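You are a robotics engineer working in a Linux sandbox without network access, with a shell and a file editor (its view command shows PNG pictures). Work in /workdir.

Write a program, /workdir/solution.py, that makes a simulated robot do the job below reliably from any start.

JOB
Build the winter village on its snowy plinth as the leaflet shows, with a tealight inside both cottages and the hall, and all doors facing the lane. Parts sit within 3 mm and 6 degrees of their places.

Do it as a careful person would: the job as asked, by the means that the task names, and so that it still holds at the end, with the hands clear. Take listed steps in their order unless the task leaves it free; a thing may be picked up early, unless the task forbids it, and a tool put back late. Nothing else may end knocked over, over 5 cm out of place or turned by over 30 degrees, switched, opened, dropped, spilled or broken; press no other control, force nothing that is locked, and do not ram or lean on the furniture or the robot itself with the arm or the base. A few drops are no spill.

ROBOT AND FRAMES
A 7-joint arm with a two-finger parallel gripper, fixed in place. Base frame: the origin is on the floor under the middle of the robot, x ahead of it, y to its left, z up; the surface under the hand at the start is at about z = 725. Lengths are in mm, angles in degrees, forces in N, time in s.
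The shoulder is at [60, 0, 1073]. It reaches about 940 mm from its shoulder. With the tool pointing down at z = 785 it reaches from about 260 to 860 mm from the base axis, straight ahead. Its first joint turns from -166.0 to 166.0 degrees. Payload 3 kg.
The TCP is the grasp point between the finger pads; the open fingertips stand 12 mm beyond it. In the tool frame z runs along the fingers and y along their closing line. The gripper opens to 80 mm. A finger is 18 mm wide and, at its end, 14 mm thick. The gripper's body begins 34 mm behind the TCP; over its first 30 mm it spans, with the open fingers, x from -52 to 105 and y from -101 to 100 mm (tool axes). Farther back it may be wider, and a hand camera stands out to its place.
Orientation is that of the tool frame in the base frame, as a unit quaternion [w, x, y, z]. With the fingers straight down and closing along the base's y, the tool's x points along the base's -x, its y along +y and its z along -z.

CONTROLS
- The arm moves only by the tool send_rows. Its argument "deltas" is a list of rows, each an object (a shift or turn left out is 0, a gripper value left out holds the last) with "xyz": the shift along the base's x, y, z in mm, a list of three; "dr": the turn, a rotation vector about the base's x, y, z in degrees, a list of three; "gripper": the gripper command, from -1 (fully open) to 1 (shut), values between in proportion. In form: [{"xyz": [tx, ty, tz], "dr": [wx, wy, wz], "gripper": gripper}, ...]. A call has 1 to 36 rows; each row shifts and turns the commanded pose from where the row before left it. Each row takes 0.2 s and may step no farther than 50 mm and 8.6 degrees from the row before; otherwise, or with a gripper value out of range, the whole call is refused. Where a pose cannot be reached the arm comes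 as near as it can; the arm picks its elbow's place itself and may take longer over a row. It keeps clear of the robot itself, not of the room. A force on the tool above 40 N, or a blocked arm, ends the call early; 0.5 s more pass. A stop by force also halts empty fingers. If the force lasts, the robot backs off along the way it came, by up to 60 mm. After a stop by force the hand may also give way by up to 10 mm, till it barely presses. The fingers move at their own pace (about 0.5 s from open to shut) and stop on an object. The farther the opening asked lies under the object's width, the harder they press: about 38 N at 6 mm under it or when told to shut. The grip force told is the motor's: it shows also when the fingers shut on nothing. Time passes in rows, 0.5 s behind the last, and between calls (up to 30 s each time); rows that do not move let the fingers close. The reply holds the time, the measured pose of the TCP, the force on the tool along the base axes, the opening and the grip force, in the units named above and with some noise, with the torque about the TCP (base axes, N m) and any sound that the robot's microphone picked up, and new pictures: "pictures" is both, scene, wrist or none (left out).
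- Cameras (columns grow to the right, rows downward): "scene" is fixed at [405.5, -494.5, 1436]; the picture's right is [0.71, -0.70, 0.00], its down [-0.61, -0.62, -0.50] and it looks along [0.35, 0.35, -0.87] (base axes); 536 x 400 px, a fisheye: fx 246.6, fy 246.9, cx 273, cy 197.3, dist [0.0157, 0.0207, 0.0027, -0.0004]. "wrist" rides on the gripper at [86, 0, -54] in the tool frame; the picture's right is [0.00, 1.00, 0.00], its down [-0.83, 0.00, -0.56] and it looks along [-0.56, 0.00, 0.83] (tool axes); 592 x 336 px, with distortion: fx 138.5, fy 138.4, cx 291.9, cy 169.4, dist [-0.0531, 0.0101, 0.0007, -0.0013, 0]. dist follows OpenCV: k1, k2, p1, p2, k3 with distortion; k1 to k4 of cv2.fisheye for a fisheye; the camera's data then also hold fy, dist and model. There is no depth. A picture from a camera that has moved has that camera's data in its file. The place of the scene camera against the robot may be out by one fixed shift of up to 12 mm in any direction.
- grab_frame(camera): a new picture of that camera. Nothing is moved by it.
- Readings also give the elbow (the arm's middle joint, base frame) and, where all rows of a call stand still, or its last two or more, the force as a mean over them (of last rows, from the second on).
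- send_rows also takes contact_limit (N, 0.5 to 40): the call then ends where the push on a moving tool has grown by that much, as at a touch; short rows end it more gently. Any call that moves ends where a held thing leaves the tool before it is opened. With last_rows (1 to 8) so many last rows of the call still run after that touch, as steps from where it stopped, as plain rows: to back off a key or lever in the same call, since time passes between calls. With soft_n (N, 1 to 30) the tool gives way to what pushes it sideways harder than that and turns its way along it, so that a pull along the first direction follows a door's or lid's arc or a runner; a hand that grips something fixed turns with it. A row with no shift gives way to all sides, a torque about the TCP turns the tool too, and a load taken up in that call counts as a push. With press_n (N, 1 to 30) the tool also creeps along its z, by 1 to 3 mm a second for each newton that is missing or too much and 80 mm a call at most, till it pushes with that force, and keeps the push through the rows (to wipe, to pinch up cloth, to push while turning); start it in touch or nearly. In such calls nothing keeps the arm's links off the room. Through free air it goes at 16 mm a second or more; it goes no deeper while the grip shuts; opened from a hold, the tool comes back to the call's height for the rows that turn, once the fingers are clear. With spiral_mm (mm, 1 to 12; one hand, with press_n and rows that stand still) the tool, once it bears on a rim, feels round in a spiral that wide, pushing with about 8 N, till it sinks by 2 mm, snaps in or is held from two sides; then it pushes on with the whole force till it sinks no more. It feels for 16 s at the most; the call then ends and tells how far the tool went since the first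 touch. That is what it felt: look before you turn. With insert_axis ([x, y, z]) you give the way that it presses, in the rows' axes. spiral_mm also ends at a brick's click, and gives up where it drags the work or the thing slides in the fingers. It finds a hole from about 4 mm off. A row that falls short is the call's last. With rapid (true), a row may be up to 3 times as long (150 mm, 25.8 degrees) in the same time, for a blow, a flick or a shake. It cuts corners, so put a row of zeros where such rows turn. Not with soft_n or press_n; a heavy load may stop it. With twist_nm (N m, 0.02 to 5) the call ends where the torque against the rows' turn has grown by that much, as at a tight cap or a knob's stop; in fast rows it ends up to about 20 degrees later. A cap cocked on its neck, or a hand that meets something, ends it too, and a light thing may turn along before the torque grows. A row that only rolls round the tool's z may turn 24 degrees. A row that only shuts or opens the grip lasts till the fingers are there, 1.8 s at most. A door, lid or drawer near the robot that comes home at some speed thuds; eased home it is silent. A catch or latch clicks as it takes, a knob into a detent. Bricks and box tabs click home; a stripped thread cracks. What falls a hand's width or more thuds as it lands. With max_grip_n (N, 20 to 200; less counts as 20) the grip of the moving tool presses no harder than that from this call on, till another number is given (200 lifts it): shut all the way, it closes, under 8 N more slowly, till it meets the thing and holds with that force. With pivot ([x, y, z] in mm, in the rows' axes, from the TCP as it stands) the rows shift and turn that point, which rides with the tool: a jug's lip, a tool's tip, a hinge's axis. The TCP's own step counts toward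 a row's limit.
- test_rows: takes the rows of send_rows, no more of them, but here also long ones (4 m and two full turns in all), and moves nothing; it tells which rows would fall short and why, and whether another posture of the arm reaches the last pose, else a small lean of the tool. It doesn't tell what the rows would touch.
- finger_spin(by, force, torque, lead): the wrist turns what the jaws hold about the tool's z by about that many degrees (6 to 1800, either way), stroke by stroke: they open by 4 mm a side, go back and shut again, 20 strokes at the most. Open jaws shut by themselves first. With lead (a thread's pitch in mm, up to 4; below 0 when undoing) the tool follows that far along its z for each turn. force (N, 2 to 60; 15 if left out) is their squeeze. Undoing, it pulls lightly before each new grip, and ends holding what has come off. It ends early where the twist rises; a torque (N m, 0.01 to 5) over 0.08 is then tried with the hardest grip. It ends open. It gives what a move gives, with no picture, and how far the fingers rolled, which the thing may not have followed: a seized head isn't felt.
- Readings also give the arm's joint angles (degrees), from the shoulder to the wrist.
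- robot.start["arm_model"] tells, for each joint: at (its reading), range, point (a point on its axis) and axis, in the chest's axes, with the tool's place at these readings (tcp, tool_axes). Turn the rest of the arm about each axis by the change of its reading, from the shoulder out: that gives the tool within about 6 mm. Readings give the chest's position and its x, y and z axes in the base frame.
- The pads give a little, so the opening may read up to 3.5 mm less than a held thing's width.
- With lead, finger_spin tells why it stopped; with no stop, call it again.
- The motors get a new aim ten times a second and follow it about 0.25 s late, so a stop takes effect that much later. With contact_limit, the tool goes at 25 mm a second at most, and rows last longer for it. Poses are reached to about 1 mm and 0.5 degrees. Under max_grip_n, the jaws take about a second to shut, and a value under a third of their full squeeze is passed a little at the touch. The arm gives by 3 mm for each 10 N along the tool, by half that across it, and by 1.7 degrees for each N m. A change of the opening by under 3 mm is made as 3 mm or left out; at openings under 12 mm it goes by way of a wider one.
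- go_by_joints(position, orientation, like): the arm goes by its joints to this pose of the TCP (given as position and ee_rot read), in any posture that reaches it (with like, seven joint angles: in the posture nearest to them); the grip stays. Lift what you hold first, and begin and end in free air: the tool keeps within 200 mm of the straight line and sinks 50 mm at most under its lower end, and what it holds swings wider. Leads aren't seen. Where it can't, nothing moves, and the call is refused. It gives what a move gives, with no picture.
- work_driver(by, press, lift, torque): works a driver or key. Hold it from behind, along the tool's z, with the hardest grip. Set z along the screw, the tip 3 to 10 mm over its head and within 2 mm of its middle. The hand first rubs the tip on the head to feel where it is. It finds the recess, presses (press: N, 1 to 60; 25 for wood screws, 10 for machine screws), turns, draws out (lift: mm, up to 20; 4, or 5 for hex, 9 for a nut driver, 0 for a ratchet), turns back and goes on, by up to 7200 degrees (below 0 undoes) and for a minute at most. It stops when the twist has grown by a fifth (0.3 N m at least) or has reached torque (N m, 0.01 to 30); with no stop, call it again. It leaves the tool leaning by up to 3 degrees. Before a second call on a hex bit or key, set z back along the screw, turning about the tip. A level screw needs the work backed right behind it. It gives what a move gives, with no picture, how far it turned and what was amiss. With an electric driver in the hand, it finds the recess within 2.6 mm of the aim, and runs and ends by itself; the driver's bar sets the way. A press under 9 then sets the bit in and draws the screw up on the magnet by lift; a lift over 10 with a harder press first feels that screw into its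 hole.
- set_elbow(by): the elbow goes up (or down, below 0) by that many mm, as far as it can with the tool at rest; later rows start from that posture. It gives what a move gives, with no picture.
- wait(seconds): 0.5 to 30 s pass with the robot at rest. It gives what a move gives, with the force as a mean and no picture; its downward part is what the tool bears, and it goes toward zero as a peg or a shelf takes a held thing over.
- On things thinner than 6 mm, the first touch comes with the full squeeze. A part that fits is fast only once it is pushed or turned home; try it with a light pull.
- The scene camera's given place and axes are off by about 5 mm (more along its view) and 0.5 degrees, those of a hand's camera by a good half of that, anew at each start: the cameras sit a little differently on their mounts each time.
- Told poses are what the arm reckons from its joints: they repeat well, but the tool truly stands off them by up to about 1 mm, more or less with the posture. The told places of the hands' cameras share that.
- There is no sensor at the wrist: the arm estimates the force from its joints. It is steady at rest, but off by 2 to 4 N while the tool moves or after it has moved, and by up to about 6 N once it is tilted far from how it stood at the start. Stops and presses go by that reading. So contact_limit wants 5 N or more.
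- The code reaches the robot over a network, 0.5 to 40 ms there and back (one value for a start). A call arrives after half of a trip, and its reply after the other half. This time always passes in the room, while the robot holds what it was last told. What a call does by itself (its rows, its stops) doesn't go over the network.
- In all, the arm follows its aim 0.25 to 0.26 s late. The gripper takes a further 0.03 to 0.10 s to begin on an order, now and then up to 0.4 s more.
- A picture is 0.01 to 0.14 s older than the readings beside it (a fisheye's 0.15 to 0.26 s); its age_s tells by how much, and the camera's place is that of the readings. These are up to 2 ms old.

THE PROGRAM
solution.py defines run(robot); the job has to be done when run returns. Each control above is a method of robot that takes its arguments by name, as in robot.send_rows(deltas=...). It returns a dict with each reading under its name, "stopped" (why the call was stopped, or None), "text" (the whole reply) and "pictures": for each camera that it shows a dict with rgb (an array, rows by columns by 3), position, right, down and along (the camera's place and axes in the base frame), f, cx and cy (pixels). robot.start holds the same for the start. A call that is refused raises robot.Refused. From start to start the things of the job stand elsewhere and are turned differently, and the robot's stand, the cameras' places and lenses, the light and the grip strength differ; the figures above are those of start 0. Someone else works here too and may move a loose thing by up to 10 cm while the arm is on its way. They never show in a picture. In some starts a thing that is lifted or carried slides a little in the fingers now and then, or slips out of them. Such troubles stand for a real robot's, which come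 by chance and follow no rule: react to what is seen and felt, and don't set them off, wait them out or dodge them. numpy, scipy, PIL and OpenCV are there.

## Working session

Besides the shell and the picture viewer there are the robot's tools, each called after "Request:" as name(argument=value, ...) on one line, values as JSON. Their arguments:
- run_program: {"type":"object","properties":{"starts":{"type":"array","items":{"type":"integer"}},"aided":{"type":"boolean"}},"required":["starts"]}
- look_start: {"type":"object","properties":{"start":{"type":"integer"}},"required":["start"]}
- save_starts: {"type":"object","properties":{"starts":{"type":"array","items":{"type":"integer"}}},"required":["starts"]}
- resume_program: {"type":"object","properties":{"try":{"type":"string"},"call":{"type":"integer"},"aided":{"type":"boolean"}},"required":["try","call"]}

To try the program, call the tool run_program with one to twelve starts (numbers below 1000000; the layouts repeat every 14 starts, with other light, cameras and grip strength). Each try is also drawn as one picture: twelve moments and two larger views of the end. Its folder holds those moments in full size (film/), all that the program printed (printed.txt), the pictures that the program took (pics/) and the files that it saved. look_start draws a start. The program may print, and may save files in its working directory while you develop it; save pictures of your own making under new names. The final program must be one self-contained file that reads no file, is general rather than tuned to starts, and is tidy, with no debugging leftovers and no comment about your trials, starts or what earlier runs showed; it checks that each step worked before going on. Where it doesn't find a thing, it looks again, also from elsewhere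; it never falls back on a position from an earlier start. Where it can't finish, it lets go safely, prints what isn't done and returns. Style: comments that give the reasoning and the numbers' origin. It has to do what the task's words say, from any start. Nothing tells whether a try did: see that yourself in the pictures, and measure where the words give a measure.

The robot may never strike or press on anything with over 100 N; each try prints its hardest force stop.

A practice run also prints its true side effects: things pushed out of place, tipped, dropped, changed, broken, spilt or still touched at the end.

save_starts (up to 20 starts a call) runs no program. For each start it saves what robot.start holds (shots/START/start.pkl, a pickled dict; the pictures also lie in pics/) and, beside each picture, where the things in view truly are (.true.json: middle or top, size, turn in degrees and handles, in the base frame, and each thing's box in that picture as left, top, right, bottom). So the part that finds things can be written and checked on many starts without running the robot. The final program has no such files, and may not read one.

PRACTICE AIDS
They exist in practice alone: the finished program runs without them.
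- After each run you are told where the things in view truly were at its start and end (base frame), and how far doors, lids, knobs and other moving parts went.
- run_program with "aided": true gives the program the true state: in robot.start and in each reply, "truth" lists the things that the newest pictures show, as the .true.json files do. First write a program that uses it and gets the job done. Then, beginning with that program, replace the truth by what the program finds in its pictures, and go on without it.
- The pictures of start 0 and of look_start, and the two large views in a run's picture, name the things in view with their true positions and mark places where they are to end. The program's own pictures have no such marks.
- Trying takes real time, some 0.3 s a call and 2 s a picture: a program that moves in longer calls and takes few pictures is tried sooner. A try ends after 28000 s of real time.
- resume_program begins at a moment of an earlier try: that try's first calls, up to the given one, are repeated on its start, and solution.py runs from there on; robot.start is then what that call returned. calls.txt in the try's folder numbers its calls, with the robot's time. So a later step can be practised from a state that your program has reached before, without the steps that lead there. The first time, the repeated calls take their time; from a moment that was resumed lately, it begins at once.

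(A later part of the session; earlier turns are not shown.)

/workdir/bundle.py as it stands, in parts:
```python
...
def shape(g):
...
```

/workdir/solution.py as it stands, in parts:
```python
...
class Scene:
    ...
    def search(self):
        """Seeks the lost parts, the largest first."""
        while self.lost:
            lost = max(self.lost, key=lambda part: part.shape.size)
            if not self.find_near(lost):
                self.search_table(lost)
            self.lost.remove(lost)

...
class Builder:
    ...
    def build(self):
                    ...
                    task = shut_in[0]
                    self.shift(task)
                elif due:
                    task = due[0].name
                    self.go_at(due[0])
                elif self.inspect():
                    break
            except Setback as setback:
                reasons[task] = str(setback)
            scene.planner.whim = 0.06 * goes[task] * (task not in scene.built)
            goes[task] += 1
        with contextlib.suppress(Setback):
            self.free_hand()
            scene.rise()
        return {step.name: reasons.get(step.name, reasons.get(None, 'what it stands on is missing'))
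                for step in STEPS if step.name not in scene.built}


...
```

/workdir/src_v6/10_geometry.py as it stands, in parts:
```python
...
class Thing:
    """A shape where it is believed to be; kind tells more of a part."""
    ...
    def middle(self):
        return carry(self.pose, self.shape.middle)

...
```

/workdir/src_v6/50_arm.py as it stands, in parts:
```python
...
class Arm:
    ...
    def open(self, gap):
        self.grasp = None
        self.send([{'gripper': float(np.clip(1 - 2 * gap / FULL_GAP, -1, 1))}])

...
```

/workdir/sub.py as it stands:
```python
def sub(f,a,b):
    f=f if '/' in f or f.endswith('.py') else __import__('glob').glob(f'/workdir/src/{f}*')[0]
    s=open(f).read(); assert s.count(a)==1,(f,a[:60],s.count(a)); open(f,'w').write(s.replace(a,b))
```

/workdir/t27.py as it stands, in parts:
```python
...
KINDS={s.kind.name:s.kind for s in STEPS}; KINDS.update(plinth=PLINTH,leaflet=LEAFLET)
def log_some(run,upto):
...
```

```bash
cd /workdir && cat x_stat.py; grep -n "call 1[3-8][0-9]\|\[ 1[3-8][0-9] " runs/034_start71/debug.txt | cut -c1-230 | head -40; cat t27.py
```

```text
import pickle, traceback, time, zlib
np.set_printoptions(suppress=True,precision=1,linewidth=200)
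DBG=open('debug.txt','w'); LOG=open('log.pkl','wb')
def dbg(*a): print(*a,file=DBG,flush=True)
NAMES={'snowy plinth':PLINTH,'battery tealight':TEALIGHT,'red cottage':RED,'blue cottage':BLUE,'short snowy roof':SHORT_ROOF,'long snowy roof':LONG_ROOF,'cream church hall':HALL,'cream church tower':TOWER,'brown belfry':BELFRY,'teal spire':SPIRE,'green wooden fir':FIR,'black lamp post':LAMP,'brown picket fence':FENCE,'winter village leaflet':LEAFLET}
class Spy:
    def __init__(s,robot): s.r=robot; s.start=robot.start; s.Refused=robot.Refused; s.n=0; s.extra=0; s.drop=None; s.tag=''; s.seen={}; pickle.dump(robot.start,LOG)
    def __getattr__(s,name):
        def call(**k):
            if s.n>CAP: raise RuntimeError('call cap')
            drop=s.drop is not None and name=='send_rows' and B.arm.grasp
            if drop:
                rows=[dict(x) for x in k['deltas']]; at_=int(s.drop*len(rows)); s.drop=None
                rows=rows[:at_+2]; rows[at_]['gripper']=float(np.clip(1-2*(B.arm.grasp+9)/80,-1,1))
                s.r.send_rows(deltas=rows); s.extra+=1; k=dict(deltas=[{'gripper':1.0}]); dbg('DROP',B.scene.hold.part.kind.name,at_,'call',s.n)
            try: r=getattr(s.r,name)(**k)
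            except s.Refused as e:
                dbg('   [ REFUSED',name,str(e)[:150],']'); raise
            s.n+=1
            if drop: r['stopped']='dropped on purpose'
            sc=B.scene; state=None
            if r['pictures'] and sc.planner:
                state=dict(things=[(t.kind.name,t.pose.copy()) for t in sc.things],lost=[(t.kind.name,t.pose.copy()) for t in sc.lost],table=(sc.table.pose.copy(),sc.table.size,sc.table.cast),hold=sc.hold and (sc.hold.part.kind.name,sc.hold.pose.copy()))
            pickle.dump((name,dict(k,tag=s.tag,state=state),r),LOG); LOG.flush()
            extra=[l for l in r['text'].split('\n') if l.split(':')[0] not in ('t','position','ee_rot','wrist_force','wrist_torque','finger_gap','finger_force','joint angles','elbow','chest position','chest axes','truth') and 'pics/' not in l and 'joints allow' not in l and not l.startswith('truth') and 'mean' not in l and 'stops so far' not in l and not l.startswith('stopped') and 'max_grip' not in l and 'grip presses' not in l]
            if (r['stopped'] and 'as was asked' not in r['stopped']) or extra: dbg('   [',s.n,name,'t',r['t'],(r['stopped'] or '')[:70],extra,r['position'],r['wrist_force'],r['finger_gap'],']')
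            return r
        return call
def lean(p): return round(np.degrees(np.arctan2(*((frame(yaw=-yaw_of(p))@p)[[0,2],2]*(1,-1)))))
def true_of(reply,thing,far=40):
    c=[t for t in reply.get('truth',[]) if NAMES.get(t['name']) is thing.kind]
    if not c: return None
    t=min(c,key=lambda t:np.linalg.norm(np.array(t['centre'])-thing.middle))
    return t if np.linalg.norm(np.array(t['centre'])-thing.middle)<far else None
def err(thing,far=40):
    t=true_of(B.arm.reply,thing,far)
    if t is None: return 'no truth'
    P=360 if thing.kind.front else thing.kind.period
    return f"err {thing.middle-t['centre']} yaw {((yaw_of(thing.pose)-t['yaw']+P/2)%P-P/2 if P else 0):.1f} tilt {tilt_of(thing.pose):.0f}/{t['tilt']}"
def at(): return f'call {B.arm.robot.n} t {B.arm.reply["t"]}'
def wrapm(cls,name,after=None,before=None):
    f=getattr(cls,name)
    def g(self,*a,**k):
        if before: before(self,*a)
        r=f(self,*a,**k)
        if after: after(self,r,*a)
        return r
    setattr(cls,name,g)
wrapm(Scene,'survey',lambda s,r,turn:dbg('survey',len(s.loose),'level',round(s.level,2),'mount',step_between(s.arm.camera.told_mount,s.arm.camera.mount).round(2).tolist(),'plinth',err(s.plinth)))
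wrapm(Builder,'pick',lambda b,r,part,plan:dbg(f' pick {part.kind.name} {at()} merit {plan.merit:.2f} lean {lean(plan.grip)} h {plan.grip[2,3]:.0f} gap {b.arm.gap} of {plan.width}',err(part)))
wrapm(Builder,'place',lambda b,r,step,turn:dbg(f' placed {step.name} {at()} off',step_between(b.scene.seat(step),b.scene.built[step.name].pose)[:3],err(b.scene.built[step.name])))
wrapm(Builder,'set_down',lambda b,r,pose:dbg(f' ASIDE {at()}',pose[:3,3],'tilt',round(tilt_of(pose))))
wrapm(Builder,'inspect',lambda b,r:dbg(' INSPECTED',at(),len(b.scene.built)))
wrapm(Scene,'lose',lambda s,r,part:dbg('  LOST',part.kind.name,part.middle,at(),err(part,250)))
wrapm(Scene,'add',lambda s,r,part,*v:s.arm.robot.n>40 and dbg('  FOUND',part.kind.name,part.middle,at(),err(part,250)))
def followed(h,r,view):
    d=step_between(h.first,h.pose)
    if np.abs(d).max()>2: dbg('  SLID',h.part.kind.name,at(),d,err(h.part))
wrapm(Scene,'seek',lambda s,r,lost,views,spots:dbg('  SOUGHT',lost.kind.name,at(),len(views),r[0].middle,'merit',round(r[1],2),err(r[0],250)))
CAP=1400; DROPS=0; DROPPED=collections.Counter()
def maybe_drop(arm,route):
    h=B.scene.hold
    if h and h.is_known and len(route)>3 and DROPPED[h.part.kind]<1 and RNG.random()<DROPS:
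        arm.robot.drop=RNG.random()*.95; DROPPED[h.part.kind]+=1
wrapm(Arm,'follow',before=maybe_drop)
wrapm(Hold,'follow',followed)
def sb(self,msg): Exception.__init__(self,msg); dbg('SETBACK',msg,at(),B.arm.reply['position'],B.arm.gap)
Setback.__init__=sb
def run(robot):
    global B,RNG
    RNG=np.random.default_rng(zlib.crc32(robot.start['pictures']['wrist']['rgb'].tobytes()))
    spy=Spy(robot); t0=time.process_time(); B=Builder(spy)
    try: print(main(B))
    except Exception: traceback.print_exc(file=DBG); print('CRASH')
    print('cpu',round(time.process_time()-t0),'built',len(B.scene.built),'calls',spy.n,'+',spy.extra)
def main(b): return b.build()
8: pick belfry call 130 t 224.4 merit 0.96 lean 0 h 23 gap 37.4 of 38 err [0.5 0.  0.5] yaw -0.2 tilt 0/0
9:  FOUND belfry [153.4 679.  744.7] call 137 t 238.4 err [ 0.4 -1.   0.7] yaw -0.3 tilt 0/0
10: ASIDE call 138 t 239.1 [153.4 679.  725.2] tilt 0
11: pick spire call 154 t 266.1 merit -0.05 lean -35 h 21 gap 40.2 of 41 err [-0.1 -0.2  1.7] yaw -0.7 tilt 0/0
12:SETBACK the hand met something call 160 t 276.0 [419.2, 678.8, 780.1] 40.2
13:  FOUND spire [479.  552.4 757.9] call 166 t 288.4 err [-0.   1.4  1.9] yaw -0.1 tilt 0/0
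14:  LOST spire [479.  552.4 757.9] call 166 t 288.4 err [-0.   1.4  1.9] yaw -0.1 tilt 0/0
15: ASIDE call 166 t 288.4 [479.  552.4 725.2] tilt 0
16:  LOST blue cottage [287.6 654.1 756.2] call 183 t 313.9 err [-94.4 -85.9   0.2] yaw -135.4 tilt 0/0
17:  SOUGHT spire call 183 t 313.9 4 [479.4 551.4 757.7] merit 0.86 err [0.4 0.4 1.7] yaw -0.5 tilt 1/0
18:  FOUND spire [479.5 551.2 757.9] call 183 t 313.9 err [0.5 0.2 1.9] yaw -0.3 tilt 0/0
import sys
exec(open('dev.py').read())
KINDS={s.kind.name:s.kind for s in STEPS}; KINDS.update(plinth=PLINTH,leaflet=LEAFLET)
def log_some(run,upto):
    import re,ast
    d=glob.glob(f'/workdir/runs/{run}')[0]; f=open(d+'/log.pkl','rb'); st=pickle.load(f); L=[None]
    while len(L)<=upto:
        try: L.append(pickle.load(f))
        except Exception: break
    cam=Camera(st); m=re.search(r'mount (\[.*?\])',open(d+'/debug.txt').read())
    if m: cam.mount=nudge(cam.told_mount,np.array(ast.literal_eval(m.group(1))))
    return st,L,cam
def things_at(L,i):
    s=L[i][1]['state']; return [Thing(KINDS[n],p) for n,p in s['things']] if s else []
def pic(L,cam,i,k=1,half=None,centre=None,marks=True):
    v=View(cam,L[i][2]); s=L[i][1]['state']; T=things_at(L,i)
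    if s and s['hold']: T=T+[Thing(KINDS[s['hold'][0]],v.tool@s['hold'][1])]
    c=carry(v.tool,[0,0,20]) if centre is None else centre
    im=overlay(v,[t for t in T if t.kind not in (PLINTH,LEAFLET) and marks],k,others=T,crop=half and (c,half)); cv2.putText(im,str(i),(3,14),0,.5,(0,255,255),1); return im
if __name__=='__main__':
    a,b=int(sys.argv[2]),int(sys.argv[3]); st,L,cam=log_some(sys.argv[1],b)
    P=[i for i in range(a,min(b+1,len(L))) if L[i][2]['pictures']]
    if len(sys.argv)>4 and 't' in sys.argv[4]:
        for i in range(a,min(b+1,len(L))):
            n,k,r=L[i]; print(i,n[:4],len(k.get('deltas',[])),'PIC' if r['pictures'] else '',k.get('contact_limit',''),r['t'],r['position'],round(yaw_of(told_pose(r))),r['wrist_force'],r['finger_gap'],r['finger_force'],(r['stopped'] or '')[:60])
    if len(sys.argv)>4 and 'w' in sys.argv[4]: tile([pic(L,cam,i,1,marks='n' not in sys.argv[4]) for i in P],2)
    else: tile([pic(L,cam,i,2,75,marks=len(sys.argv)<5 or 'n' not in sys.argv[4]) for i in P],4)
```

```bash
cd /workdir && python t27.py 034_start71 140 170 tw | cut -c1-200
```

```text
140 send 12   246.7 [332.3, 691.1, 848.2] 164 [-2.1, 1.4, 2.1] 50.4 0.0 
141 send 12   249.6 [408.7, 761.9, 848.8] -116 [-2.4, 2.5, -0.4] 50.4 0.0 
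142 go_b 0   250.6 [409.1, 762.8, 847.9] -116 [-2.5, 2.8, -0.3] 50.4 0.0 
143 go_b 0   251.7 [410.0, 762.1, 848.3] -116 [-1.9, 2.2, 0.8] 50.4 0.1 
144 go_b 0   252.9 [409.5, 762.4, 848.4] -116 [-2.1, 2.5, 0.6] 50.4 0.1 
145 go_b 0   253.7 [409.3, 762.1, 848.2] -116 [-2.7, 3.0, 0.3] 50.4 0.1 
146 send 1  12.0 254.5 [409.4, 762.1, 848.3] -116 [-2.7, 3.0, 0.4] 50.4 0.3 
147 send 1   255.7 [409.4, 762.1, 848.2] -116 [-2.6, 3.0, 0.4] 53.5 0.1 
148 send 1 PIC  256.5 [409.4, 762.1, 848.2] -116 [-2.8, 3.1, 0.3] 53.5 0.1 
149 send 2   258.6 [408.3, 762.5, 817.4] -117 [-1.3, 1.7, -0.9] 53.5 0.2 
150 send 4  6.0 262.4 [408.5, 761.9, 746.2] -117 [-0.6, 1.2, 0.6] 53.5 0.1 
151 send 1 PIC  263.1 [408.5, 761.9, 746.4] -117 [-0.8, 1.1, 0.5] 53.5 0.0 
152 send 1   263.9 [408.5, 761.9, 746.3] -117 [-0.7, 1.2, 0.6] 53.5 0.0 
153 send 1   265.4 [408.5, 761.9, 746.1] -117 [-0.7, 1.2, 0.5] 40.2 35.0 
154 send 1 PIC  266.1 [408.5, 761.9, 746.2] -117 [-0.5, 1.1, 0.6] 40.2 35.2 
155 send 15   270.3 [417.8, 677.4, 785.1] 154 [-1.5, 0.0, 2.5] 40.2 34.6 
156 go_b 0   271.5 [418.4, 677.0, 784.8] 154 [-1.4, 1.8, 0.6] 40.2 35.0 
157 go_b 0   272.5 [418.2, 678.0, 785.7] 154 [-1.1, 1.6, 1.1] 40.2 35.0 
158 go_b 0   273.6 [418.3, 677.8, 784.9] 154 [-0.5, 0.8, 1.6] 40.2 35.2 
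159 go_b 0   274.7 [418.2, 677.4, 785.0] 154 [-0.2, 1.4, 0.7] 40.2 35.6 
160 send 1  12.0 276.0 [419.2, 678.8, 780.1] 154 [-0.3, 1.5, 1.5] 40.2 34.8 stopped in row 1: the force on the tool changed by as much a
161 send 8   279.0 [466.0, 556.9, 800.5] 154 [-2.6, 1.6, 1.9] 40.2 34.8 
162 send 1  12.0 279.8 [467.6, 556.6, 800.2] 154 [-2.1, 1.4, 1.4] 40.2 34.6 
163 send 1 PIC  280.5 [467.5, 556.7, 800.3] 154 [-2.1, 1.5, 1.4] 40.2 35.0 
164 send 25  6.0 285.8 [468.3, 556.6, 746.2] 154 [-1.6, 1.7, 2.4] 40.2 34.5 stopped in row 23: the force on the tool changed by as much 
165 send 1   286.7 [468.3, 556.6, 746.1] 154 [-1.5, 1.8, 2.1] 53.2 0.0 
166 send 6   288.4 [467.8, 556.1, 859.5] 154 [-1.2, 0.1, 2.0] 53.2 0.0 
167 send 1   289.4 [467.8, 556.4, 859.7] 154 [-1.1, -0.2, 2.4] 80.1 0.1 
168 send 14   292.9 [479.3, 552.0, 864.9] -137 [-1.2, 1.1, 2.3] 80.1 0.2 
169 go_b 0   294.0 [479.0, 552.4, 864.9] -137 [-0.7, 1.4, 0.5] 80.1 0.0 
170 go_b 0   295.0 [478.6, 552.8, 865.1] -137 [-0.8, 1.9, 2.1] 80.1 0.0 
```

View /workdir/v/a.png

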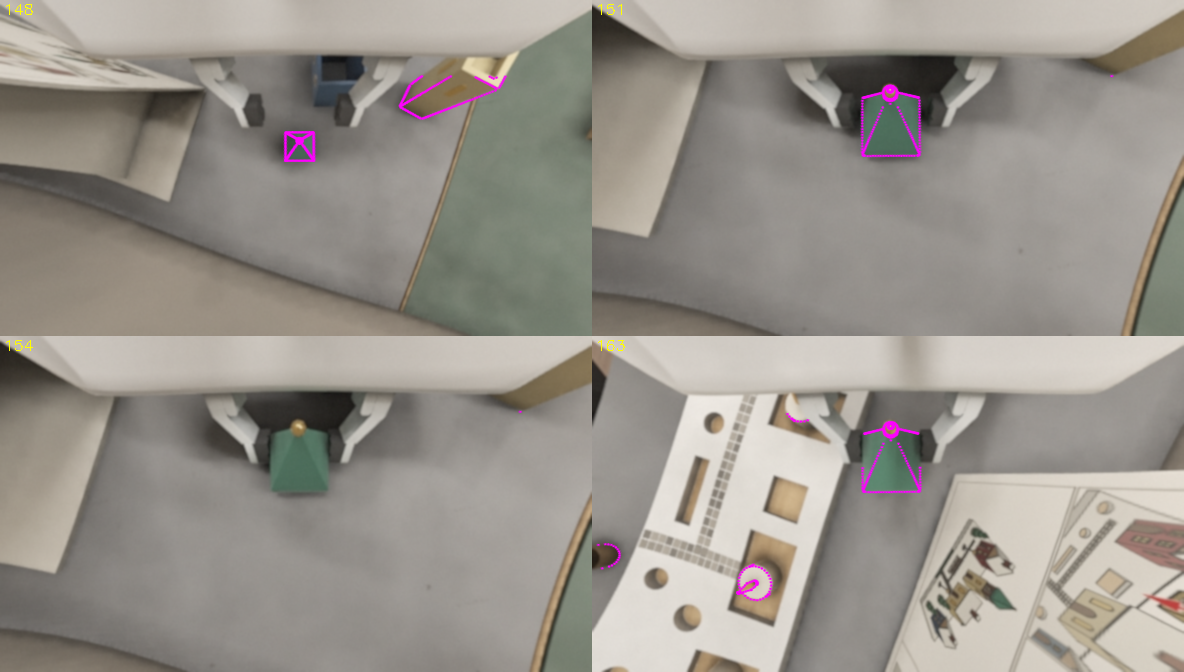

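```bash
cd /workdir && cat > t62.py <<'EOF'
import sys; A=sys.argv[1:]; sys.argv=['x']
exec(open('t27.py').read().split("if __name__")[0])
st,L,cam=log_some(A[0],int(A[3]))
last=None
for i in range(1,len(L)):
    n,k,r=L[i]
    if not r['pictures']: continue
    t=[(t['centre'],t['yaw'],t['tilt']) for t in r.get('truth',[]) if A[1] in t['name']]
    b=[Thing(KINDS[nm],p).middle.round().tolist() for nm,p in (k['state'] or {}).get('things',[]) if A[1] in nm]
    if i>=int(A[2]) and (t,b)!=last: print(i,r['position'],t,b)
    last=(t,b)
EOF
python t62.py 034_start71 'blue cottage' 1 215
```

```text
3 [98.9, 448.2, 1049.8] [([288.0, 654.0, 756.0], -26.0, 0)] []
29 [379.7, 432.6, 885.5] [([288.0, 654.0, 756.0], -26.0, 0)] [[288.0, 654.0, 756.0]]
148 [409.4, 762.1, 848.2] [([325.0, 702.0, 756.0], -24.0, 0)] [[288.0, 654.0, 756.0]]
163 [467.5, 556.7, 800.3] [([382.0, 740.0, 756.0], -71.0, 0)] [[288.0, 654.0, 756.0]]
187 [286.9, 654.0, 901.3] [([382.0, 740.0, 756.0], -71.0, 0)] []
```

```bash
cd /workdir && cp solution.py solution_clean_036.py && python - <<'EOF'
from sub import sub
sub('80', """                reasons[task] = str(setback)
            scene.planner.whim""", """                reasons[task] = str(setback)
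                print(f'Setback: {setback}.')
            scene.planner.whim""")
sub('70', """            lost = max(self.lost, key=lambda part: part.shape.size)
""", """            lost = max(self.lost, key=lambda part: part.shape.size)
            print(f'Seeking the {lost.kind.name}.')
""")
EOF
(cat x_stat.py; echo; echo "DROPS=0.3; CAP=1900") > x_drop.py; python mk.py x_drop.py; python -c "import solution"; cat src/40_find.py
```

```text
# ------------------------------------------------------------------------------ finding things

# Hue and its spread in the plane of log(red / green) and log(blue / green), measured against grey.
HUES = {'red': (0, 12), 'brown': (-33, 20), 'cream': (-72, 14), 'amber': (-70, 20),
        'green': (-137, 13), 'teal': (-161, 10), 'blue': (132, 25)}
SNOW_TO_MAT = 3.2       # how much brighter the plinth is than the grey mat
LEAST_MERIT = 0.15      # a part's colours and outline agree by more than this; a chance likeness does not
SHARP_RANGE = 600.0     # from farther away a small part covers too few pixels to tell


def grid(pose, width, depth, cell):
    """Rows of points that cover a rectangle round the pose's origin."""
    x, y = np.meshgrid(np.arange(-width / 2, width / 2 + 1, cell), np.arange(-depth / 2, depth / 2 + 1, cell))
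    return carry(pose, np.stack([x, y, 0 * x], -1))


def mosaic(views, images, points, others=()):
    """The mean of the views' images at a grid of points; near views count more."""
    flat = points.reshape(-1, 3)
    total, weight = np.zeros(len(flat)), np.full(len(flat), 0.02)
    for view, image in zip(views, images):
        trust = ramp(np.linalg.norm(flat - view.pose[:3, 3], axis=1), SHARP_RANGE + 150, 200) ** 2
        near = np.flatnonzero(trust)
        pixels = view.project(flat[near])
        seen = sample(view.free, pixels) > 0
        for other in others:
            seen &= ~other.hides(flat[near], view.pose[:3, 3], 3)
        total[near[seen]] += trust[near[seen]] * sample(image, pixels[seen])
        weight[near[seen]] += trust[near[seen]]
    return (total / weight).reshape(points.shape[:2]).astype(np.float32)


def match_plans(layers, points, yaws):
    """How well plans fit their mosaics at each point of the grid, and at which of the yaws.

    A layer is a mosaic with a plan: outlines painted over one another, each with 1 where the
    mosaic should be high, -1 where it should be low, or 0.
    """
    across = points[0, 1] - points[0, 0]
    cell, turn = np.linalg.norm(across), np.degrees(np.arctan2(across[1], across[0]))
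    matches = np.zeros((len(yaws), *points.shape[:2]), np.float32)
    for match, yaw in zip(matches, yaws):
        for flat, plan in layers:
            half = int(np.linalg.norm(plan[0][0], axis=1).max() / cell) + 1
            shades = np.zeros((2 * half + 1, 2 * half + 1), np.float32)
            for outline, shade in plan:
                corners = carry(frame(yaw=yaw - turn), outline)[:, :2] / cell + half
                cv2.fillConvexPoly(shades, (corners * 16).round().astype(np.int32), shade, shift=4)
            shades /= np.where(shades > 0, (shades > 0).sum(), (shades < 0).sum())
            match += cv2.filter2D(flat, -1, shades, borderType=cv2.BORDER_CONSTANT)
    return matches.max(axis=0), np.array(yaws)[matches.argmax(axis=0)]


def best_places(layers, points, yaws, count=1):
    match, yaw = match_plans(layers, points, yaws)
    peaks = np.flatnonzero((match == cv2.dilate(match, np.ones((7, 7)))) & (match >= 0.4 * match.max()))
    peaks = peaks[np.argsort(-match.flat[peaks])][:count]
    return [frame(points.reshape(-1, 3)[peak], yaw.flat[peak]) for peak in peaks]


def widened(outline, by):
    """A round or rectangular outline, moved outwards by so much."""
    half = np.abs(outline[:, :2]).max(axis=0)
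    return outline * (*((half + by).clip(0) / half), 0)


def find_plinth(views, height):
    """Seeks a bright slab with dark recesses, which needs no knowledge of the light."""
    points = grid(frame([450, 100, height + PLINTH_TOP]), 1500, 1700, 5)
    blues = [np.log(view.light[..., 2] + 0.02) for view in views]
    flat = mosaic(views, [blue - cv2.blur(blue, (61, 61)) for blue in blues], points)
    plan = [(rectangle(490, 250, 0), -1), (rectangle(440, 200, 0), 1)] + [(rim, -1) for rim in RECESSES]
    return raised(best_places([(flat, plan)], points, range(0, 360, 3))[0], -PLINTH_TOP)


class Table:
    """The grey mat with the kit on it. Its y points away from the robot, at the wall behind it."""

    def __init__(self, plinth, views, shoulder):
        self.plinth, self.leaflet = plinth, []
        away = np.sign(plinth.pose[:2, 1] @ (plinth.pose[:2, 3] - shoulder[:2]))
        self.pose, self.size = frame(plinth.pose[:3, 3], yaw_of(plinth.pose) + 90 - 90 * away), (900, 400)
        # The light's colour is the same in all pictures, and the snow shows it.
        snow = np.median(np.vstack([self.snow_in(view) for view in views]), axis=0)
        self.cast = snow / snow[1]

    def snow_in(self, view):
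        points = raised(self.plinth.pose, PLINTH_TOP)
        points = grid(points, 420, 180, 15).reshape(-1, 3)
        return sample(view.light, view.project(points[view.shows(points)]))

    def colour(self, view, name):
        """How well each pixel of the view has the colour (0 to 1)."""
        if view.colours is None:
            light = view.light / self.cast
            light = np.log(light / self.exposure(view, light) + 0.02)
            red, blue, shade = light[..., 0] - light[..., 1], light[..., 2] - light[..., 1], light.mean(axis=2)
            strength, hue = np.hypot(red, blue), np.degrees(np.arctan2(blue, red))
            found = {paint: ramp(strength, 0.12, 0.3) * np.exp(-0.25 * (wrap(hue - middle) / spread) ** 4)
                     for paint, (middle, spread) in HUES.items()}
            found['amber'] *= ramp(shade, -1.2, -0.6)
            found['white'] = ramp(strength, 0.3, 0.18) * ramp(shade, 0.25, 0.6)
            # Whites in the shade take on a tint of up to 0.3, and bare wood has over 0.6.
            found['pale'] = ramp(strength, 0.4, 0.28) * ramp(shade, -1.1, -0.9)
            found['wood'] = ramp(strength, 0.3, 0.5) * ramp(np.abs(hue + 50), 45, 30)
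            found['black'] = ramp(strength, 0.4, 0.25) * ramp(shade, -0.5, -1.1)
            found['mat'] = ramp(strength, 0.18, 0.1) * ramp(np.abs(shade + 0.2), 0.9, 0.7)
            view.colours = {paint: (255 * image).astype(np.uint8) for paint, image in found.items()}
        return view.colours[name] / np.float32(255)

    def exposure(self, view, light):
        """How bright the mat is in this picture: each one is exposed anew."""
        points = grid(self.pose, *self.size, 20).reshape(-1, 3)
        points = points[np.linalg.norm(points - view.pose[:3, 3], axis=1) < SHARP_RANGE]
        spots = sample(light, view.project(points[view.shows(points, [self.plinth, *self.leaflet])])).clip(1e-3)
        grey = spots[np.ptp(np.log(spots), axis=1) < 0.15]
        if len(grey) >= 20:
            return np.median(grey)
        snow = self.snow_in(view)
        return np.median(snow[:, 1]) / SNOW_TO_MAT if len(snow) >= 20 else np.median(light)

    def measure(self, views):
        """Finds the rectangle that holds the most mat and the least else."""
        cell = 10.0
        points = grid(self.pose, 1800, 1200, cell)
        mat = mosaic(views, [self.colour(view, 'mat') for view in views], points, self.leaflet)
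        for thing in (self.plinth, *self.leaflet):
            mat[thing.shape.distance(carry(invert(thing.pose), points) + (0, 0, 1)) < 10] = 1
        best, middle = (-np.inf,), np.array(mat.shape[::-1]) // 2
        for turn in np.arange(-15, 15.1, 0.5):
            turned = cv2.warpAffine(mat, cv2.getRotationMatrix2D(middle.astype(float), turn, 1), mat.shape[::-1]) - 0.45
            spans = [slice(at - 10, at + 10) for at in middle]
            for axis in (0, 1) * 2:
                gains = turned[spans[1]].sum(axis=0) if axis == 0 else turned[:, spans[0]].sum(axis=1)
                sums, at = np.r_[0, gains.cumsum()], middle[axis]
                spans[axis] = slice(sums[:at].argmin(), at + sums[at:].argmax())
            best = max(best, (turned[spans[1], spans[0]].sum(), turn, spans), key=lambda entry: entry[0])
        _, turn, spans = best
        centre = (np.array([span.start + span.stop - 1 for span in spans]) / 2 - middle) * cell
        self.pose = self.pose @ frame(yaw=turn) @ frame([*centre, 0])
        self.size = tuple((span.stop - span.start) * cell for span in spans)

    def find_leaflet(self, views):
        """Seeks the white card's lower edge behind the plinth; tells how well its outline fits."""
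        points = grid(self.pose, *self.size, 5)
        white = mosaic(views, [self.colour(view, 'white') for view in views], points)
        white[self.plinth.shape.distance(carry(invert(self.plinth.pose), points) + (0, 0, 1)) < 20] = 0
        plan = [(rectangle(470, 80, 0, y=-87), -1), (rectangle(420, 50, 0, y=-72), 1)]
        foot = best_places([(white, plan)], points, yaw_of(self.pose) + np.arange(-30, 31))[0]
        # White parts beside it mislead along that edge, so its ends are sought higher up.
        face = foot @ frame([0, -38, 140]) @ frame(yaw=90, pitch=-66.6) @ frame(yaw=-90)
        strip = mosaic(views, [self.colour(view, 'white') for view in views], grid(face, 900, 100, 5)).mean(axis=0)
        shift = 5 * np.convolve(strip, np.ones(85), 'same').argmax() - 450
        leaflet = Thing(LEAFLET, foot @ frame([shift, 0, 0]))
        self.leaflet = [leaflet]
        return fit(leaflet, views, upright(LEAFLET, 10, 2), reaches=(5, 3, 2))

    def inside(self, points):
        """How far points lie inside the mat's edges."""
        return (np.array(self.size) / 2 - np.abs(carry(invert(self.pose), points)[..., :2])).min(axis=-1)

    def ground(self, points):
        """The height of the mat or of the plinth's top, whichever lies under points."""
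        x, y, _ = np.moveaxis(np.abs(carry(invert(self.plinth.pose), points)), -1, 0)
        return self.plinth.pose[2, 3] + PLINTH_TOP * ((x < PLINTH.shape.high[0]) & (y < PLINTH.shape.high[1]))

    def likeness(self, thing, views, others=()):
        """How well the thing's colours fill its outline in the views and end there (up to 1).

        None if no view shows enough of it.
        """
        paints = thing.kind.colours
        sums, weights = np.zeros((2, len(paints))), np.zeros((2, len(paints)))
        for view in views:
            eye = view.pose[:3, 3]
            pixels = view.project(carry(thing.pose, thing.shape.corners))
            low = np.maximum(pixels.min(axis=0) - 5, 0).astype(int)
            high = np.minimum(pixels.max(axis=0) + 6, view.free.shape[::-1]).astype(int)
            distance = np.linalg.norm(thing.middle - eye)
            if (high - low < 8).any() or distance > SHARP_RANGE + thing.shape.size or np.abs(pixels).max() > 1500:
                continue
            window = np.s_[low[1]:high[1], low[0]:high[0]]
            labels, free = np.zeros(high[::-1] - low[::-1], np.uint8), view.free[window].copy()
            for solid in thing.shape.solids:
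                if solid.colour:
                    view.paint(labels, low, carry(thing.pose, solid.corners), paints.index(solid.colour) + 1)
            if len(thing.shape.rims) == 2:
                # The ground shows through a box that is open at both ends.
                openings = np.zeros((2, *free.shape), np.uint8)
                for opening, rim in zip(openings, thing.shape.rims):
                    view.paint(opening, low, carry(thing.pose, rim), 1)
                free[openings.all(axis=0)] = 0
            for other in in_the_way(others, eye, thing):
                # A nearer thing hides this one. A farther one only says nothing about its surround.
                cover = np.zeros_like(free)
                for solid in other.shape.solids:
                    view.paint(cover, low, carry(other.pose, solid.corners), 1)
                in_front = other.hides(thing.middle[None], eye, thing.shape.size / 2)[0]
                free[(cover > 0) & ((in_front and other.kind is not PLINTH) | (labels == 0))] = 0
            free = free > 0
            if (free & (labels > 0)).sum() < 0.35 * max((labels > 0).sum(), 20):
                continue
            near, far = (cv2.dilate(labels, np.ones((k, k), np.uint8)) > 0 for k in (3, 7))
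            for index, paint in enumerate(paints):
                image = self.colour(view, paint)[window]
                for side, region in enumerate((labels == index + 1, far & ~near)):
                    sums[side, index] += image[region & free].sum()
                    weights[side, index] += (region & free).sum()
        if not weights[0].any():
            return None
        # Small marks such as a chimney or a flame count for more than their area.
        fill, spill = sums / np.maximum(weights, 1)
        return np.average(fill - spill, weights=np.sqrt(weights[0]))

    def merit(self, thing, views, others, shift=4):
        """Fits a standing part to the nearest views; tells how well its outline and colours agree."""
        near = sorted(views, key=lambda view: np.linalg.norm(view.pose[:3, 3] - thing.middle))[:8]
        edges = fit(thing, near, upright(thing.kind, shift, 5), others, reaches=(4, 3, 2, 1.3, 1.3))
        likeness = self.likeness(thing, near, others)
        return None if likeness is None else likeness * edges

    def candidates(self, kind, count, views, others, points):
        """The likeliest upright places of a kind of part on a grid of points, each with its merit."""
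        free = self.inside(points) > -10
        for other in others:
            free &= other.shape.distance(carry(invert(other.pose), points) + (0, 0, 10)) > 0
        layers = []
        for colour in kind.colours:
            # A point inside a part has the part's colour from wherever it is seen.
            outline, heights = kind.footprint(colour)
            images = [self.colour(view, colour) for view in views]
            flat = np.min([mosaic(views, images, points + (0, 0, z), self.leaflet) for z in heights], axis=0)
            plan = [(widened(outline, by), shade) for by, shade in ((11, -1), (2, 0), (-2, 1))]
            layers.append((flat * free, plan + [(widened(rim, -5), 0) for rim in kind.shape.rims]))
        things = [Thing(kind, pose) for pose in best_places(layers, points, range(0, kind.period or 1, 6), count)]
        return [(self.merit(thing, views, others) or 0, thing) for thing in things]

    def find_parts(self, kinds, views, others):
        """One upright part for each of kinds, as far as the views show them; the surest claim first."""
        wanted, found = collections.Counter(kinds), []
        points = grid(self.pose, *self.size, 4)
        entries = [entry for kind, count in wanted.items()
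                   for entry in self.candidates(kind, count + 3, views, others, points)]
        for merit, thing in sorted(entries, key=lambda entry: -entry[0]):
            if merit > LEAST_MERIT and wanted[thing.kind] and not any(overlap(thing, other) for other in found):
                wanted[thing.kind] -= 1
                found.append(thing)
        return found


def overlap(thing, other):
    """Whether two things would stand deep in one another."""
    return thing.distance_to(other.middle) < 15 or max(thing.depth_in(other), other.depth_in(thing)) > 4


def front_spots(part):
    """The spots on the front's marks, and then those beside them."""
    return carry(part.pose, [(x, part.shape.low[1], z) for x, z in part.kind.front.marks + part.kind.front.plain])


def door_sign(part, views, others):
    """How strongly the front's marks show where the part's pose has them (about 1); None if that wall is unseen.

    A wall counts as seen where a millimetre of it covers 0.14 pixels even when foreshortened.
    """
    marks, _, weights = part.kind.front
    spots, best, sign = front_spots(part), 0.14, None
    for view in views:
        sight = view.pose[:3, 3] - spots.mean(axis=0)
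        clarity = view.camera.focal[0] * (-part.pose[:3, 1] @ sight) / (sight @ sight)
        if clarity > best and view.shows(spots, in_the_way(others, view.pose[:3, 3], part)).all():
            tones = np.log(sample(view.light, view.project(spots)).clip(0) + 0.005) @ weights
            sign, best = np.median(tones[:len(marks)]) - np.median(tones[len(marks):]), clarity
    return sign


def look_alikes(part, upside_down):
    """The part in all poses that have its outline; a plain box has it upside down as well."""
    turns = [frame(yaw=yaw) for yaw in range(0, 360, part.kind.period or 360)]
    if upside_down and part.kind.front:
        turns += [turn @ frame([0, 0, part.shape.high[2]], pitch=180) for turn in turns]
    return [Thing(part.kind, part.pose @ turn) for turn in turns]


def upright(kind, shift, turn):
    """How far the pose of a thing that stands on a known level may be out."""
    return [shift, shift, 0.01, 0.01, 0.01, turn if kind.period else 0.01]


def stands(part):
    return tilt_of(part.pose) < 1


def freedom(part, shift, turn):
    """How far the pose of a part may be out, whether it stands or not."""
    return upright(part.kind, shift, turn) if stands(part) else [shift] * 3 + [turn] * 3
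```

Request:
run_program(starts=[86,87,88,89,90,91], aided=true)

```text
start 86: the program ran to its end; ended at 1580 s after 910 calls; force stops 0; side effects: none; picture: runs/037_start86/film.png
truly, at the start (base frame, mm): snowy plinth middle [392.0, -93.0, 736.0], turned 97.0 degrees; battery tealight middle [662.0, 41.0, 743.0], turned -67.0 degrees; red cottage middle [371.0, -421.0, 756.0], turned 96.0 degrees; short snowy roof middle [587.0, -627.0, 754.0], turned 124.0 degrees; battery tealight middle [618.0, -71.0, 743.0], turned 142.0 degrees; cream church hall middle [383.0, 416.0, 756.0], turned 144.0 degrees; long snowy roof middle [413.0, 281.0, 755.0], turned -26.0 degrees; battery tealight middle [661.0, -231.0, 743.0], turned 43.0 degrees; blue cottage middle [584.0, 152.0, 756.0], turned -20.0 degrees; short snowy roof middle [670.0, -442.0, 754.0], turned 91.0 degrees; cream church tower middle [576.0, 373.0, 769.0], turned -59.0 degrees; brown belfry middle [296.0, 218.0, 744.0], turned 158.0 degrees; teal spire middle [531.0, 265.0, 756.0], turned 60.0 degrees; green wooden fir middle [543.0, -393.0, 762.0], turned -76.0 degrees; green wooden fir middle [454.0, -512.0, 762.0], turned -179.0 degrees; green wooden fir middle [564.0, -169.0, 762.0], turned 60.0 degrees
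truly, at the end (base frame, mm): snowy plinth middle [392.0, -93.0, 736.0], turned 97.0 degrees; red cottage middle [373.0, -261.0, 771.0], turned 98.0 degrees; short snowy roof middle [332.0, 68.0, 824.0], turned 97.0 degrees; cream church hall middle [338.0, -66.0, 771.0], turned 97.0 degrees; long snowy roof middle [338.0, -66.0, 825.0], turned -83.0 degrees; blue cottage middle [332.0, 69.0, 771.0], turned 97.0 degrees; short snowy roof middle [373.0, -261.0, 824.0], turned 98.0 degrees; cream church tower middle [351.0, -162.0, 784.0], turned 97.0 degrees; brown belfry middle [350.0, -162.0, 840.0], turned 7.0 degrees; teal spire middle [351.0, -162.0, 884.0], turned 6.0 degrees; green wooden fir middle [477.0, -275.0, 777.0], turned 97.0 degrees; green wooden fir middle [430.0, 98.0, 777.0], turned 173.0 degrees; green wooden fir middle [399.0, 17.0, 777.0], turned -124.0 degrees; black lamp post middle [468.0, -203.0, 777.0], turned 155.0 degrees; black lamp post middle [449.0, -10.0, 777.0], turned 170.0 degrees; brown picket fence middle [457.0, -120.0, 759.0], turned 97.0 degrees
Setback: it slipped in the fingers.
Seeking the tealight.
Setback: it is not between the fingers.
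Seeking the tealight.
Setback: it slipped in the fingers.
Seeking the red cottage.
Setback: the hand met something.
Seeking the hall.
Seeking the belfry.
Setback: it slipped in the fingers.
Seeking the long roof.
Setback: it slipped in the fingers.
Seeking the tower.
Seeking the tower.
Setback: it slipped in the fingers.
Seeking the fir.
Seeking the fir.
Seeking the fir.
{}
cpu 316 built 18 calls 905 + 5

start 87: the program ran to its end; ended at 1375 s after 789 calls; force stops 0; side effects: none; picture: runs/037_start87/film.png
truly, at the start (base frame, mm): snowy plinth middle [391.0, -161.0, 736.0], turned 87.0 degrees; battery tealight middle [629.0, -43.0, 743.0], turned 17.0 degrees; red cottage middle [643.0, -633.0, 756.0], turned -21.0 degrees; short snowy roof middle [337.0, -564.0, 754.0], turned -26.0 degrees; battery tealight middle [583.0, -124.0, 743.0], turned 174.0 degrees; cream church hall middle [312.0, 224.0, 756.0], turned 31.0 degrees; long snowy roof middle [478.0, 163.0, 755.0], turned -61.0 degrees; battery tealight middle [587.0, -342.0, 743.0], turned -122.0 degrees; blue cottage middle [679.0, 286.0, 756.0], turned 82.0 degrees; short snowy roof middle [414.0, -675.0, 754.0], turned 89.0 degrees; cream church tower middle [316.0, 351.0, 769.0], turned 3.0 degrees; brown belfry middle [610.0, 59.0, 744.0], turned -127.0 degrees; teal spire middle [567.0, 338.0, 756.0], turned -14.0 degrees; green wooden fir middle [641.0, -439.0, 762.0], turned -22.0 degrees; green wooden fir middle [594.0, -536.0, 762.0], turned -91.0 degrees; green wooden fir middle [718.0, -541.0, 762.0], turned 167.0 degrees
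truly, at the end (base frame, mm): snowy plinth middle [391.0, -161.0, 736.0], turned 87.0 degrees; red cottage middle [343.0, -325.0, 771.0], turned 87.0 degrees; short snowy roof middle [359.0, 9.0, 824.0], turned 87.0 degrees; cream church hall middle [342.0, -125.0, 771.0], turned 87.0 degrees; long snowy roof middle [342.0, -126.0, 825.0], turned 87.0 degrees; blue cottage middle [358.0, 8.0, 771.0], turned 87.0 degrees; short snowy roof middle [344.0, -325.0, 824.0], turned 87.0 degrees; cream church tower middle [338.0, -220.0, 784.0], turned 87.0 degrees; brown belfry middle [338.0, -220.0, 840.0], turned 177.0 degrees; teal spire middle [338.0, -220.0, 884.0], turned -93.0 degrees; green wooden fir middle [416.0, -54.0, 777.0], turned -55.0 degrees; green wooden fir middle [444.0, -354.0, 777.0], turned 12.0 degrees; green wooden fir middle [461.0, 21.0, 777.0], turned -1.0 degrees; black lamp post middle [462.0, -89.0, 777.0], turned 24.0 degrees; black lamp post middle [446.0, -282.0, 777.0], turned -15.0 degrees; brown picket fence middle [451.0, -200.0, 759.0], turned 88.0 degrees
Setback: it slipped in the fingers.
Seeking the tealight.
Setback: it slipped in the fingers.
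Seeking the short roof.
Seeking the fence.
Seeking the lamp.
Setback: it slipped in the fingers.
Seeking the fence.
Setback: it slipped in the fingers.
Seeking the lamp.
Seeking the lamp.
{}
cpu 302 built 18 calls 785 + 4

start 88: the program ran to its end; ended at 1147 s after 697 calls; force stops 0; side effects: none; picture: runs/037_start88/film.png
truly, at the start (base frame, mm): snowy plinth middle [511.0, -100.0, 736.0], turned -90.0 degrees; battery tealight middle [688.0, -105.0, 743.0], turned 36.0 degrees; red cottage middle [528.0, -398.0, 756.0], turned -58.0 degrees; short snowy roof middle [739.0, -398.0, 754.0], turned 158.0 degrees; battery tealight middle [670.0, -31.0, 743.0], turned 10.0 degrees; cream church hall middle [353.0, 286.0, 756.0], turned -82.0 degrees; long snowy roof middle [757.0, 248.0, 755.0], turned 60.0 degrees; battery tealight middle [664.0, -261.0, 743.0], turned 118.0 degrees; blue cottage middle [675.0, 69.0, 756.0], turned -180.0 degrees; short snowy roof middle [368.0, -510.0, 754.0], turned 138.0 degrees; cream church tower middle [359.0, 1.0, 769.0], turned -119.0 degrees; brown belfry middle [530.0, 270.0, 744.0], turned 4.0 degrees; teal spire middle [485.0, 333.0, 756.0], turned 92.0 degrees; green wooden fir middle [431.0, -380.0, 762.0], turned 24.0 degrees; green wooden fir middle [639.0, -452.0, 762.0], turned 144.0 degrees; green wooden fir middle [557.0, -502.0, 762.0], turned -150.0 degrees
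truly, at the end (base frame, mm): snowy plinth middle [511.0, -100.0, 736.0], turned -90.0 degrees; red cottage middle [551.0, 64.0, 771.0], turned -90.0 degrees; short snowy roof middle [551.0, 64.0, 824.0], turned 90.0 degrees; cream church hall middle [561.0, -135.0, 771.0], turned -91.0 degrees; long snowy roof middle [561.0, -135.0, 825.0], turned 89.0 degrees; blue cottage middle [551.0, -268.0, 771.0], turned -90.0 degrees; short snowy roof middle [552.0, -268.0, 824.0], turned 90.0 degrees; cream church tower middle [561.0, -39.0, 784.0], turned -90.0 degrees; brown belfry middle [561.0, -39.0, 840.0], turned -90.0 degrees; teal spire middle [561.0, -39.0, 884.0], turned 89.0 degrees; green wooden fir middle [491.0, -208.0, 777.0], turned 7.0 degrees; green wooden fir middle [449.0, -285.0, 777.0], turned -156.0 degrees; green wooden fir middle [449.0, 89.0, 777.0], turned -180.0 degrees; black lamp post middle [449.0, 18.0, 777.0], turned -128.0 degrees; black lamp post middle [443.0, -176.0, 777.0], turned -168.0 degrees; brown picket fence middle [449.0, -65.0, 759.0], turned 90.0 degrees
Setback: it slipped in the fingers.
Seeking the tealight.
Setback: it slipped in the fingers.
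Seeking the long roof.
Setback: the hand met something.
Seeking the tower.
Setback: the hand met something.
Seeking the belfry.
Setback: it slipped in the fingers.
Seeking the fir.
{}
cpu 193 built 18 calls 692 + 5

start 89: the program ran to its end; ended at 1645 s after 917 calls; force stops 0; side effects: none; picture: runs/037_start89/film.png
truly, at the start (base frame, mm): snowy plinth middle [503.0, 291.0, 736.0], turned -45.0 degrees; battery tealight middle [657.0, 383.0, 743.0], turned 135.0 degrees; red cottage middle [790.0, -141.0, 756.0], turned -145.0 degrees; short snowy roof middle [742.0, 65.0, 754.0], turned 102.0 degrees; battery tealight middle [781.0, 256.0, 743.0], turned -50.0 degrees; cream church hall middle [192.0, 396.0, 756.0], turned 107.0 degrees; long snowy roof middle [285.0, 503.0, 755.0], turned 76.0 degrees; battery tealight middle [727.0, 305.0, 743.0], turned 11.0 degrees; blue cottage middle [313.0, 676.0, 756.0], turned -163.0 degrees; short snowy roof middle [656.0, -89.0, 754.0], turned -90.0 degrees; cream church tower middle [223.0, 736.0, 769.0], turned 48.0 degrees; brown belfry middle [158.0, 549.0, 744.0], turned 176.0 degrees; teal spire middle [245.0, 628.0, 756.0], turned 43.0 degrees; green wooden fir middle [921.0, 182.0, 762.0], turned 52.0 degrees; green wooden fir middle [848.0, -25.0, 762.0], turned 39.0 degrees; green wooden fir middle [904.0, 43.0, 762.0], turned -58.0 degrees
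truly, at the end (base frame, mm): snowy plinth middle [503.0, 291.0, 736.0], turned -45.0 degrees; red cottage middle [414.0, 436.0, 771.0], turned -45.0 degrees; short snowy roof middle [414.0, 437.0, 824.0], turned 135.0 degrees; cream church hall middle [563.0, 302.0, 771.0], turned -45.0 degrees; long snowy roof middle [563.0, 302.0, 825.0], turned 134.0 degrees; blue cottage middle [650.0, 200.0, 771.0], turned -45.0 degrees; short snowy roof middle [651.0, 200.0, 824.0], turned -45.0 degrees; cream church tower middle [494.0, 370.0, 784.0], turned -45.0 degrees; brown belfry middle [493.0, 370.0, 840.0], turned 135.0 degrees; teal spire middle [494.0, 371.0, 884.0], turned -46.0 degrees; green wooden fir middle [565.0, 200.0, 777.0], turned 130.0 degrees; green wooden fir middle [324.0, 381.0, 777.0], turned -29.0 degrees; green wooden fir middle [590.0, 116.0, 777.0], turned 4.0 degrees; black lamp post middle [507.0, 189.0, 777.0], turned -27.0 degrees; black lamp post middle [375.0, 330.0, 777.0], turned -18.0 degrees; brown picket fence middle [435.0, 271.0, 759.0], turned -45.0 degrees
Setback: it slipped in the fingers.
Seeking the tealight.
Setback: it slipped in the fingers.
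Seeking the red cottage.
Setback: it slipped in the fingers.
Seeking the short roof.
Setback: it slipped in the fingers.
Seeking the lamp.
Seeking the lamp.
Seeking the lamp.
Setback: it has turned in the fingers.
Seeking the lamp.
Setback: it slipped in the fingers.
Seeking the fir.
{}
cpu 397 built 18 calls 912 + 5

start 90: the program ran to its end; ended at 1325 s after 754 calls; force stops 0; side effects: none; picture: runs/037_start90/film.png
truly, at the start (base frame, mm): snowy plinth middle [461.0, 309.0, 736.0], turned -51.0 degrees; battery tealight middle [553.0, 446.0, 743.0], turned -27.0 degrees; red cottage middle [823.0, -33.0, 756.0], turned -77.0 degrees; short snowy roof middle [698.0, 132.0, 754.0], turned 129.0 degrees; battery tealight middle [662.0, 424.0, 743.0], turned -139.0 degrees; cream church hall middle [129.0, 471.0, 756.0], turned -155.0 degrees; long snowy roof middle [254.0, 553.0, 755.0], turned -42.0 degrees; battery tealight middle [889.0, 138.0, 743.0], turned 70.0 degrees; blue cottage middle [300.0, 694.0, 756.0], turned -82.0 degrees; short snowy roof middle [678.0, -95.0, 754.0], turned -142.0 degrees; cream church tower middle [155.0, 623.0, 769.0], turned -178.0 degrees; brown belfry middle [280.0, 798.0, 744.0], turned 50.0 degrees; teal spire middle [335.0, 591.0, 756.0], turned 155.0 degrees; green wooden fir middle [781.0, 170.0, 762.0], turned 160.0 degrees; green wooden fir middle [602.0, 57.0, 762.0], turned 74.0 degrees; green wooden fir middle [730.0, -10.0, 762.0], turned 54.0 degrees
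truly, at the end (base frame, mm): snowy plinth middle [461.0, 309.0, 736.0], turned -51.0 degrees; red cottage middle [388.0, 463.0, 771.0], turned -51.0 degrees; short snowy roof middle [387.0, 462.0, 824.0], turned 129.0 degrees; cream church hall middle [521.0, 315.0, 771.0], turned -51.0 degrees; long snowy roof middle [521.0, 315.0, 825.0], turned -51.0 degrees; blue cottage middle [599.0, 204.0, 771.0], turned -51.0 degrees; short snowy roof middle [599.0, 205.0, 824.0], turned -51.0 degrees; cream church tower middle [461.0, 389.0, 784.0], turned -50.0 degrees; brown belfry middle [461.0, 389.0, 840.0], turned 40.0 degrees; teal spire middle [461.0, 389.0, 884.0], turned 39.0 degrees; green wooden fir middle [514.0, 213.0, 777.0], turned 124.0 degrees; green wooden fir middle [530.0, 127.0, 777.0], turned 22.0 degrees; green wooden fir middle [292.0, 417.0, 777.0], turned 18.0 degrees; black lamp post middle [455.0, 208.0, 777.0], turned -126.0 degrees; black lamp post middle [338.0, 361.0, 777.0], turned 26.0 degrees; brown picket fence middle [391.0, 297.0, 759.0], turned 129.0 degrees
Setback: it slipped in the fingers.
Seeking the tealight.
Setback: the hand met something.
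Seeking the red cottage.
Setback: the hand met something.
Seeking the blue cottage.
Setback: it slipped in the fingers.
Seeking the long roof.
Setback: it slipped in the fingers.
Seeking the fir.
Seeking the fir.
{}
cpu 255 built 18 calls 749 + 5

start 91: the program ran to its end; ended at 1533 s after 886 calls; force stops 0; side effects: none; picture: runs/037_start91/film.png
truly, at the start (base frame, mm): snowy plinth middle [484.0, 259.0, 736.0], turned -44.0 degrees; battery tealight middle [240.0, 623.0, 743.0], turned 121.0 degrees; red cottage middle [946.0, 54.0, 756.0], turned -147.0 degrees; short snowy roof middle [827.0, 219.0, 754.0], turned 48.0 degrees; battery tealight middle [737.0, 124.0, 743.0], turned -13.0 degrees; cream church hall middle [272.0, 220.0, 756.0], turned 158.0 degrees; long snowy roof middle [416.0, 706.0, 755.0], turned -18.0 degrees; battery tealight middle [545.0, 418.0, 743.0], turned 35.0 degrees; blue cottage middle [308.0, 471.0, 756.0], turned 136.0 degrees; short snowy roof middle [659.0, -98.0, 754.0], turned 78.0 degrees; cream church tower middle [67.0, 662.0, 769.0], turned -33.0 degrees; brown belfry middle [178.0, 386.0, 744.0], turned 105.0 degrees; teal spire middle [193.0, 470.0, 756.0], turned -96.0 degrees; green wooden fir middle [405.0, 65.0, 762.0], turned -153.0 degrees; green wooden fir middle [650.0, 306.0, 762.0], turned 156.0 degrees; green wooden fir middle [729.0, -45.0, 762.0], turned 151.0 degrees
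truly, at the end (base frame, mm): snowy plinth middle [484.0, 259.0, 736.0], turned -44.0 degrees; red cottage middle [394.0, 403.0, 771.0], turned -45.0 degrees; short snowy roof middle [632.0, 169.0, 824.0], turned -44.0 degrees; cream church hall middle [544.0, 271.0, 771.0], turned -44.0 degrees; long snowy roof middle [543.0, 271.0, 825.0], turned 136.0 degrees; blue cottage middle [632.0, 169.0, 771.0], turned -44.0 degrees; short snowy roof middle [395.0, 403.0, 824.0], turned 136.0 degrees; cream church tower middle [475.0, 337.0, 784.0], turned -45.0 degrees; brown belfry middle [475.0, 337.0, 840.0], turned 45.0 degrees; teal spire middle [475.0, 337.0, 884.0], turned 135.0 degrees; green wooden fir middle [547.0, 169.0, 777.0], turned -92.0 degrees; green wooden fir middle [572.0, 85.0, 777.0], turned 37.0 degrees; green wooden fir middle [305.0, 348.0, 777.0], turned 48.0 degrees; black lamp post middle [356.0, 297.0, 777.0], turned -23.0 degrees; black lamp post middle [490.0, 157.0, 778.0], turned 89.0 degrees; brown picket fence middle [415.0, 239.0, 759.0], turned 136.0 degrees
Setback: it slipped in the fingers.
Seeking the tealight.
Seeking the tealight.
Setback: it slipped in the fingers.
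Seeking the hall.
Setback: it slipped in the fingers.
Seeking the long roof.
Setback: it slipped in the fingers.
Seeking the spire.
Setback: it slipped in the fingers.
Seeking the lamp.
Setback: it slipped in the fingers.
Seeking the fir.
Setback: it has turned in the fingers.
Seeking the fir.
Seeking the fir.
{}
cpu 305 built 18 calls 880 + 6
```

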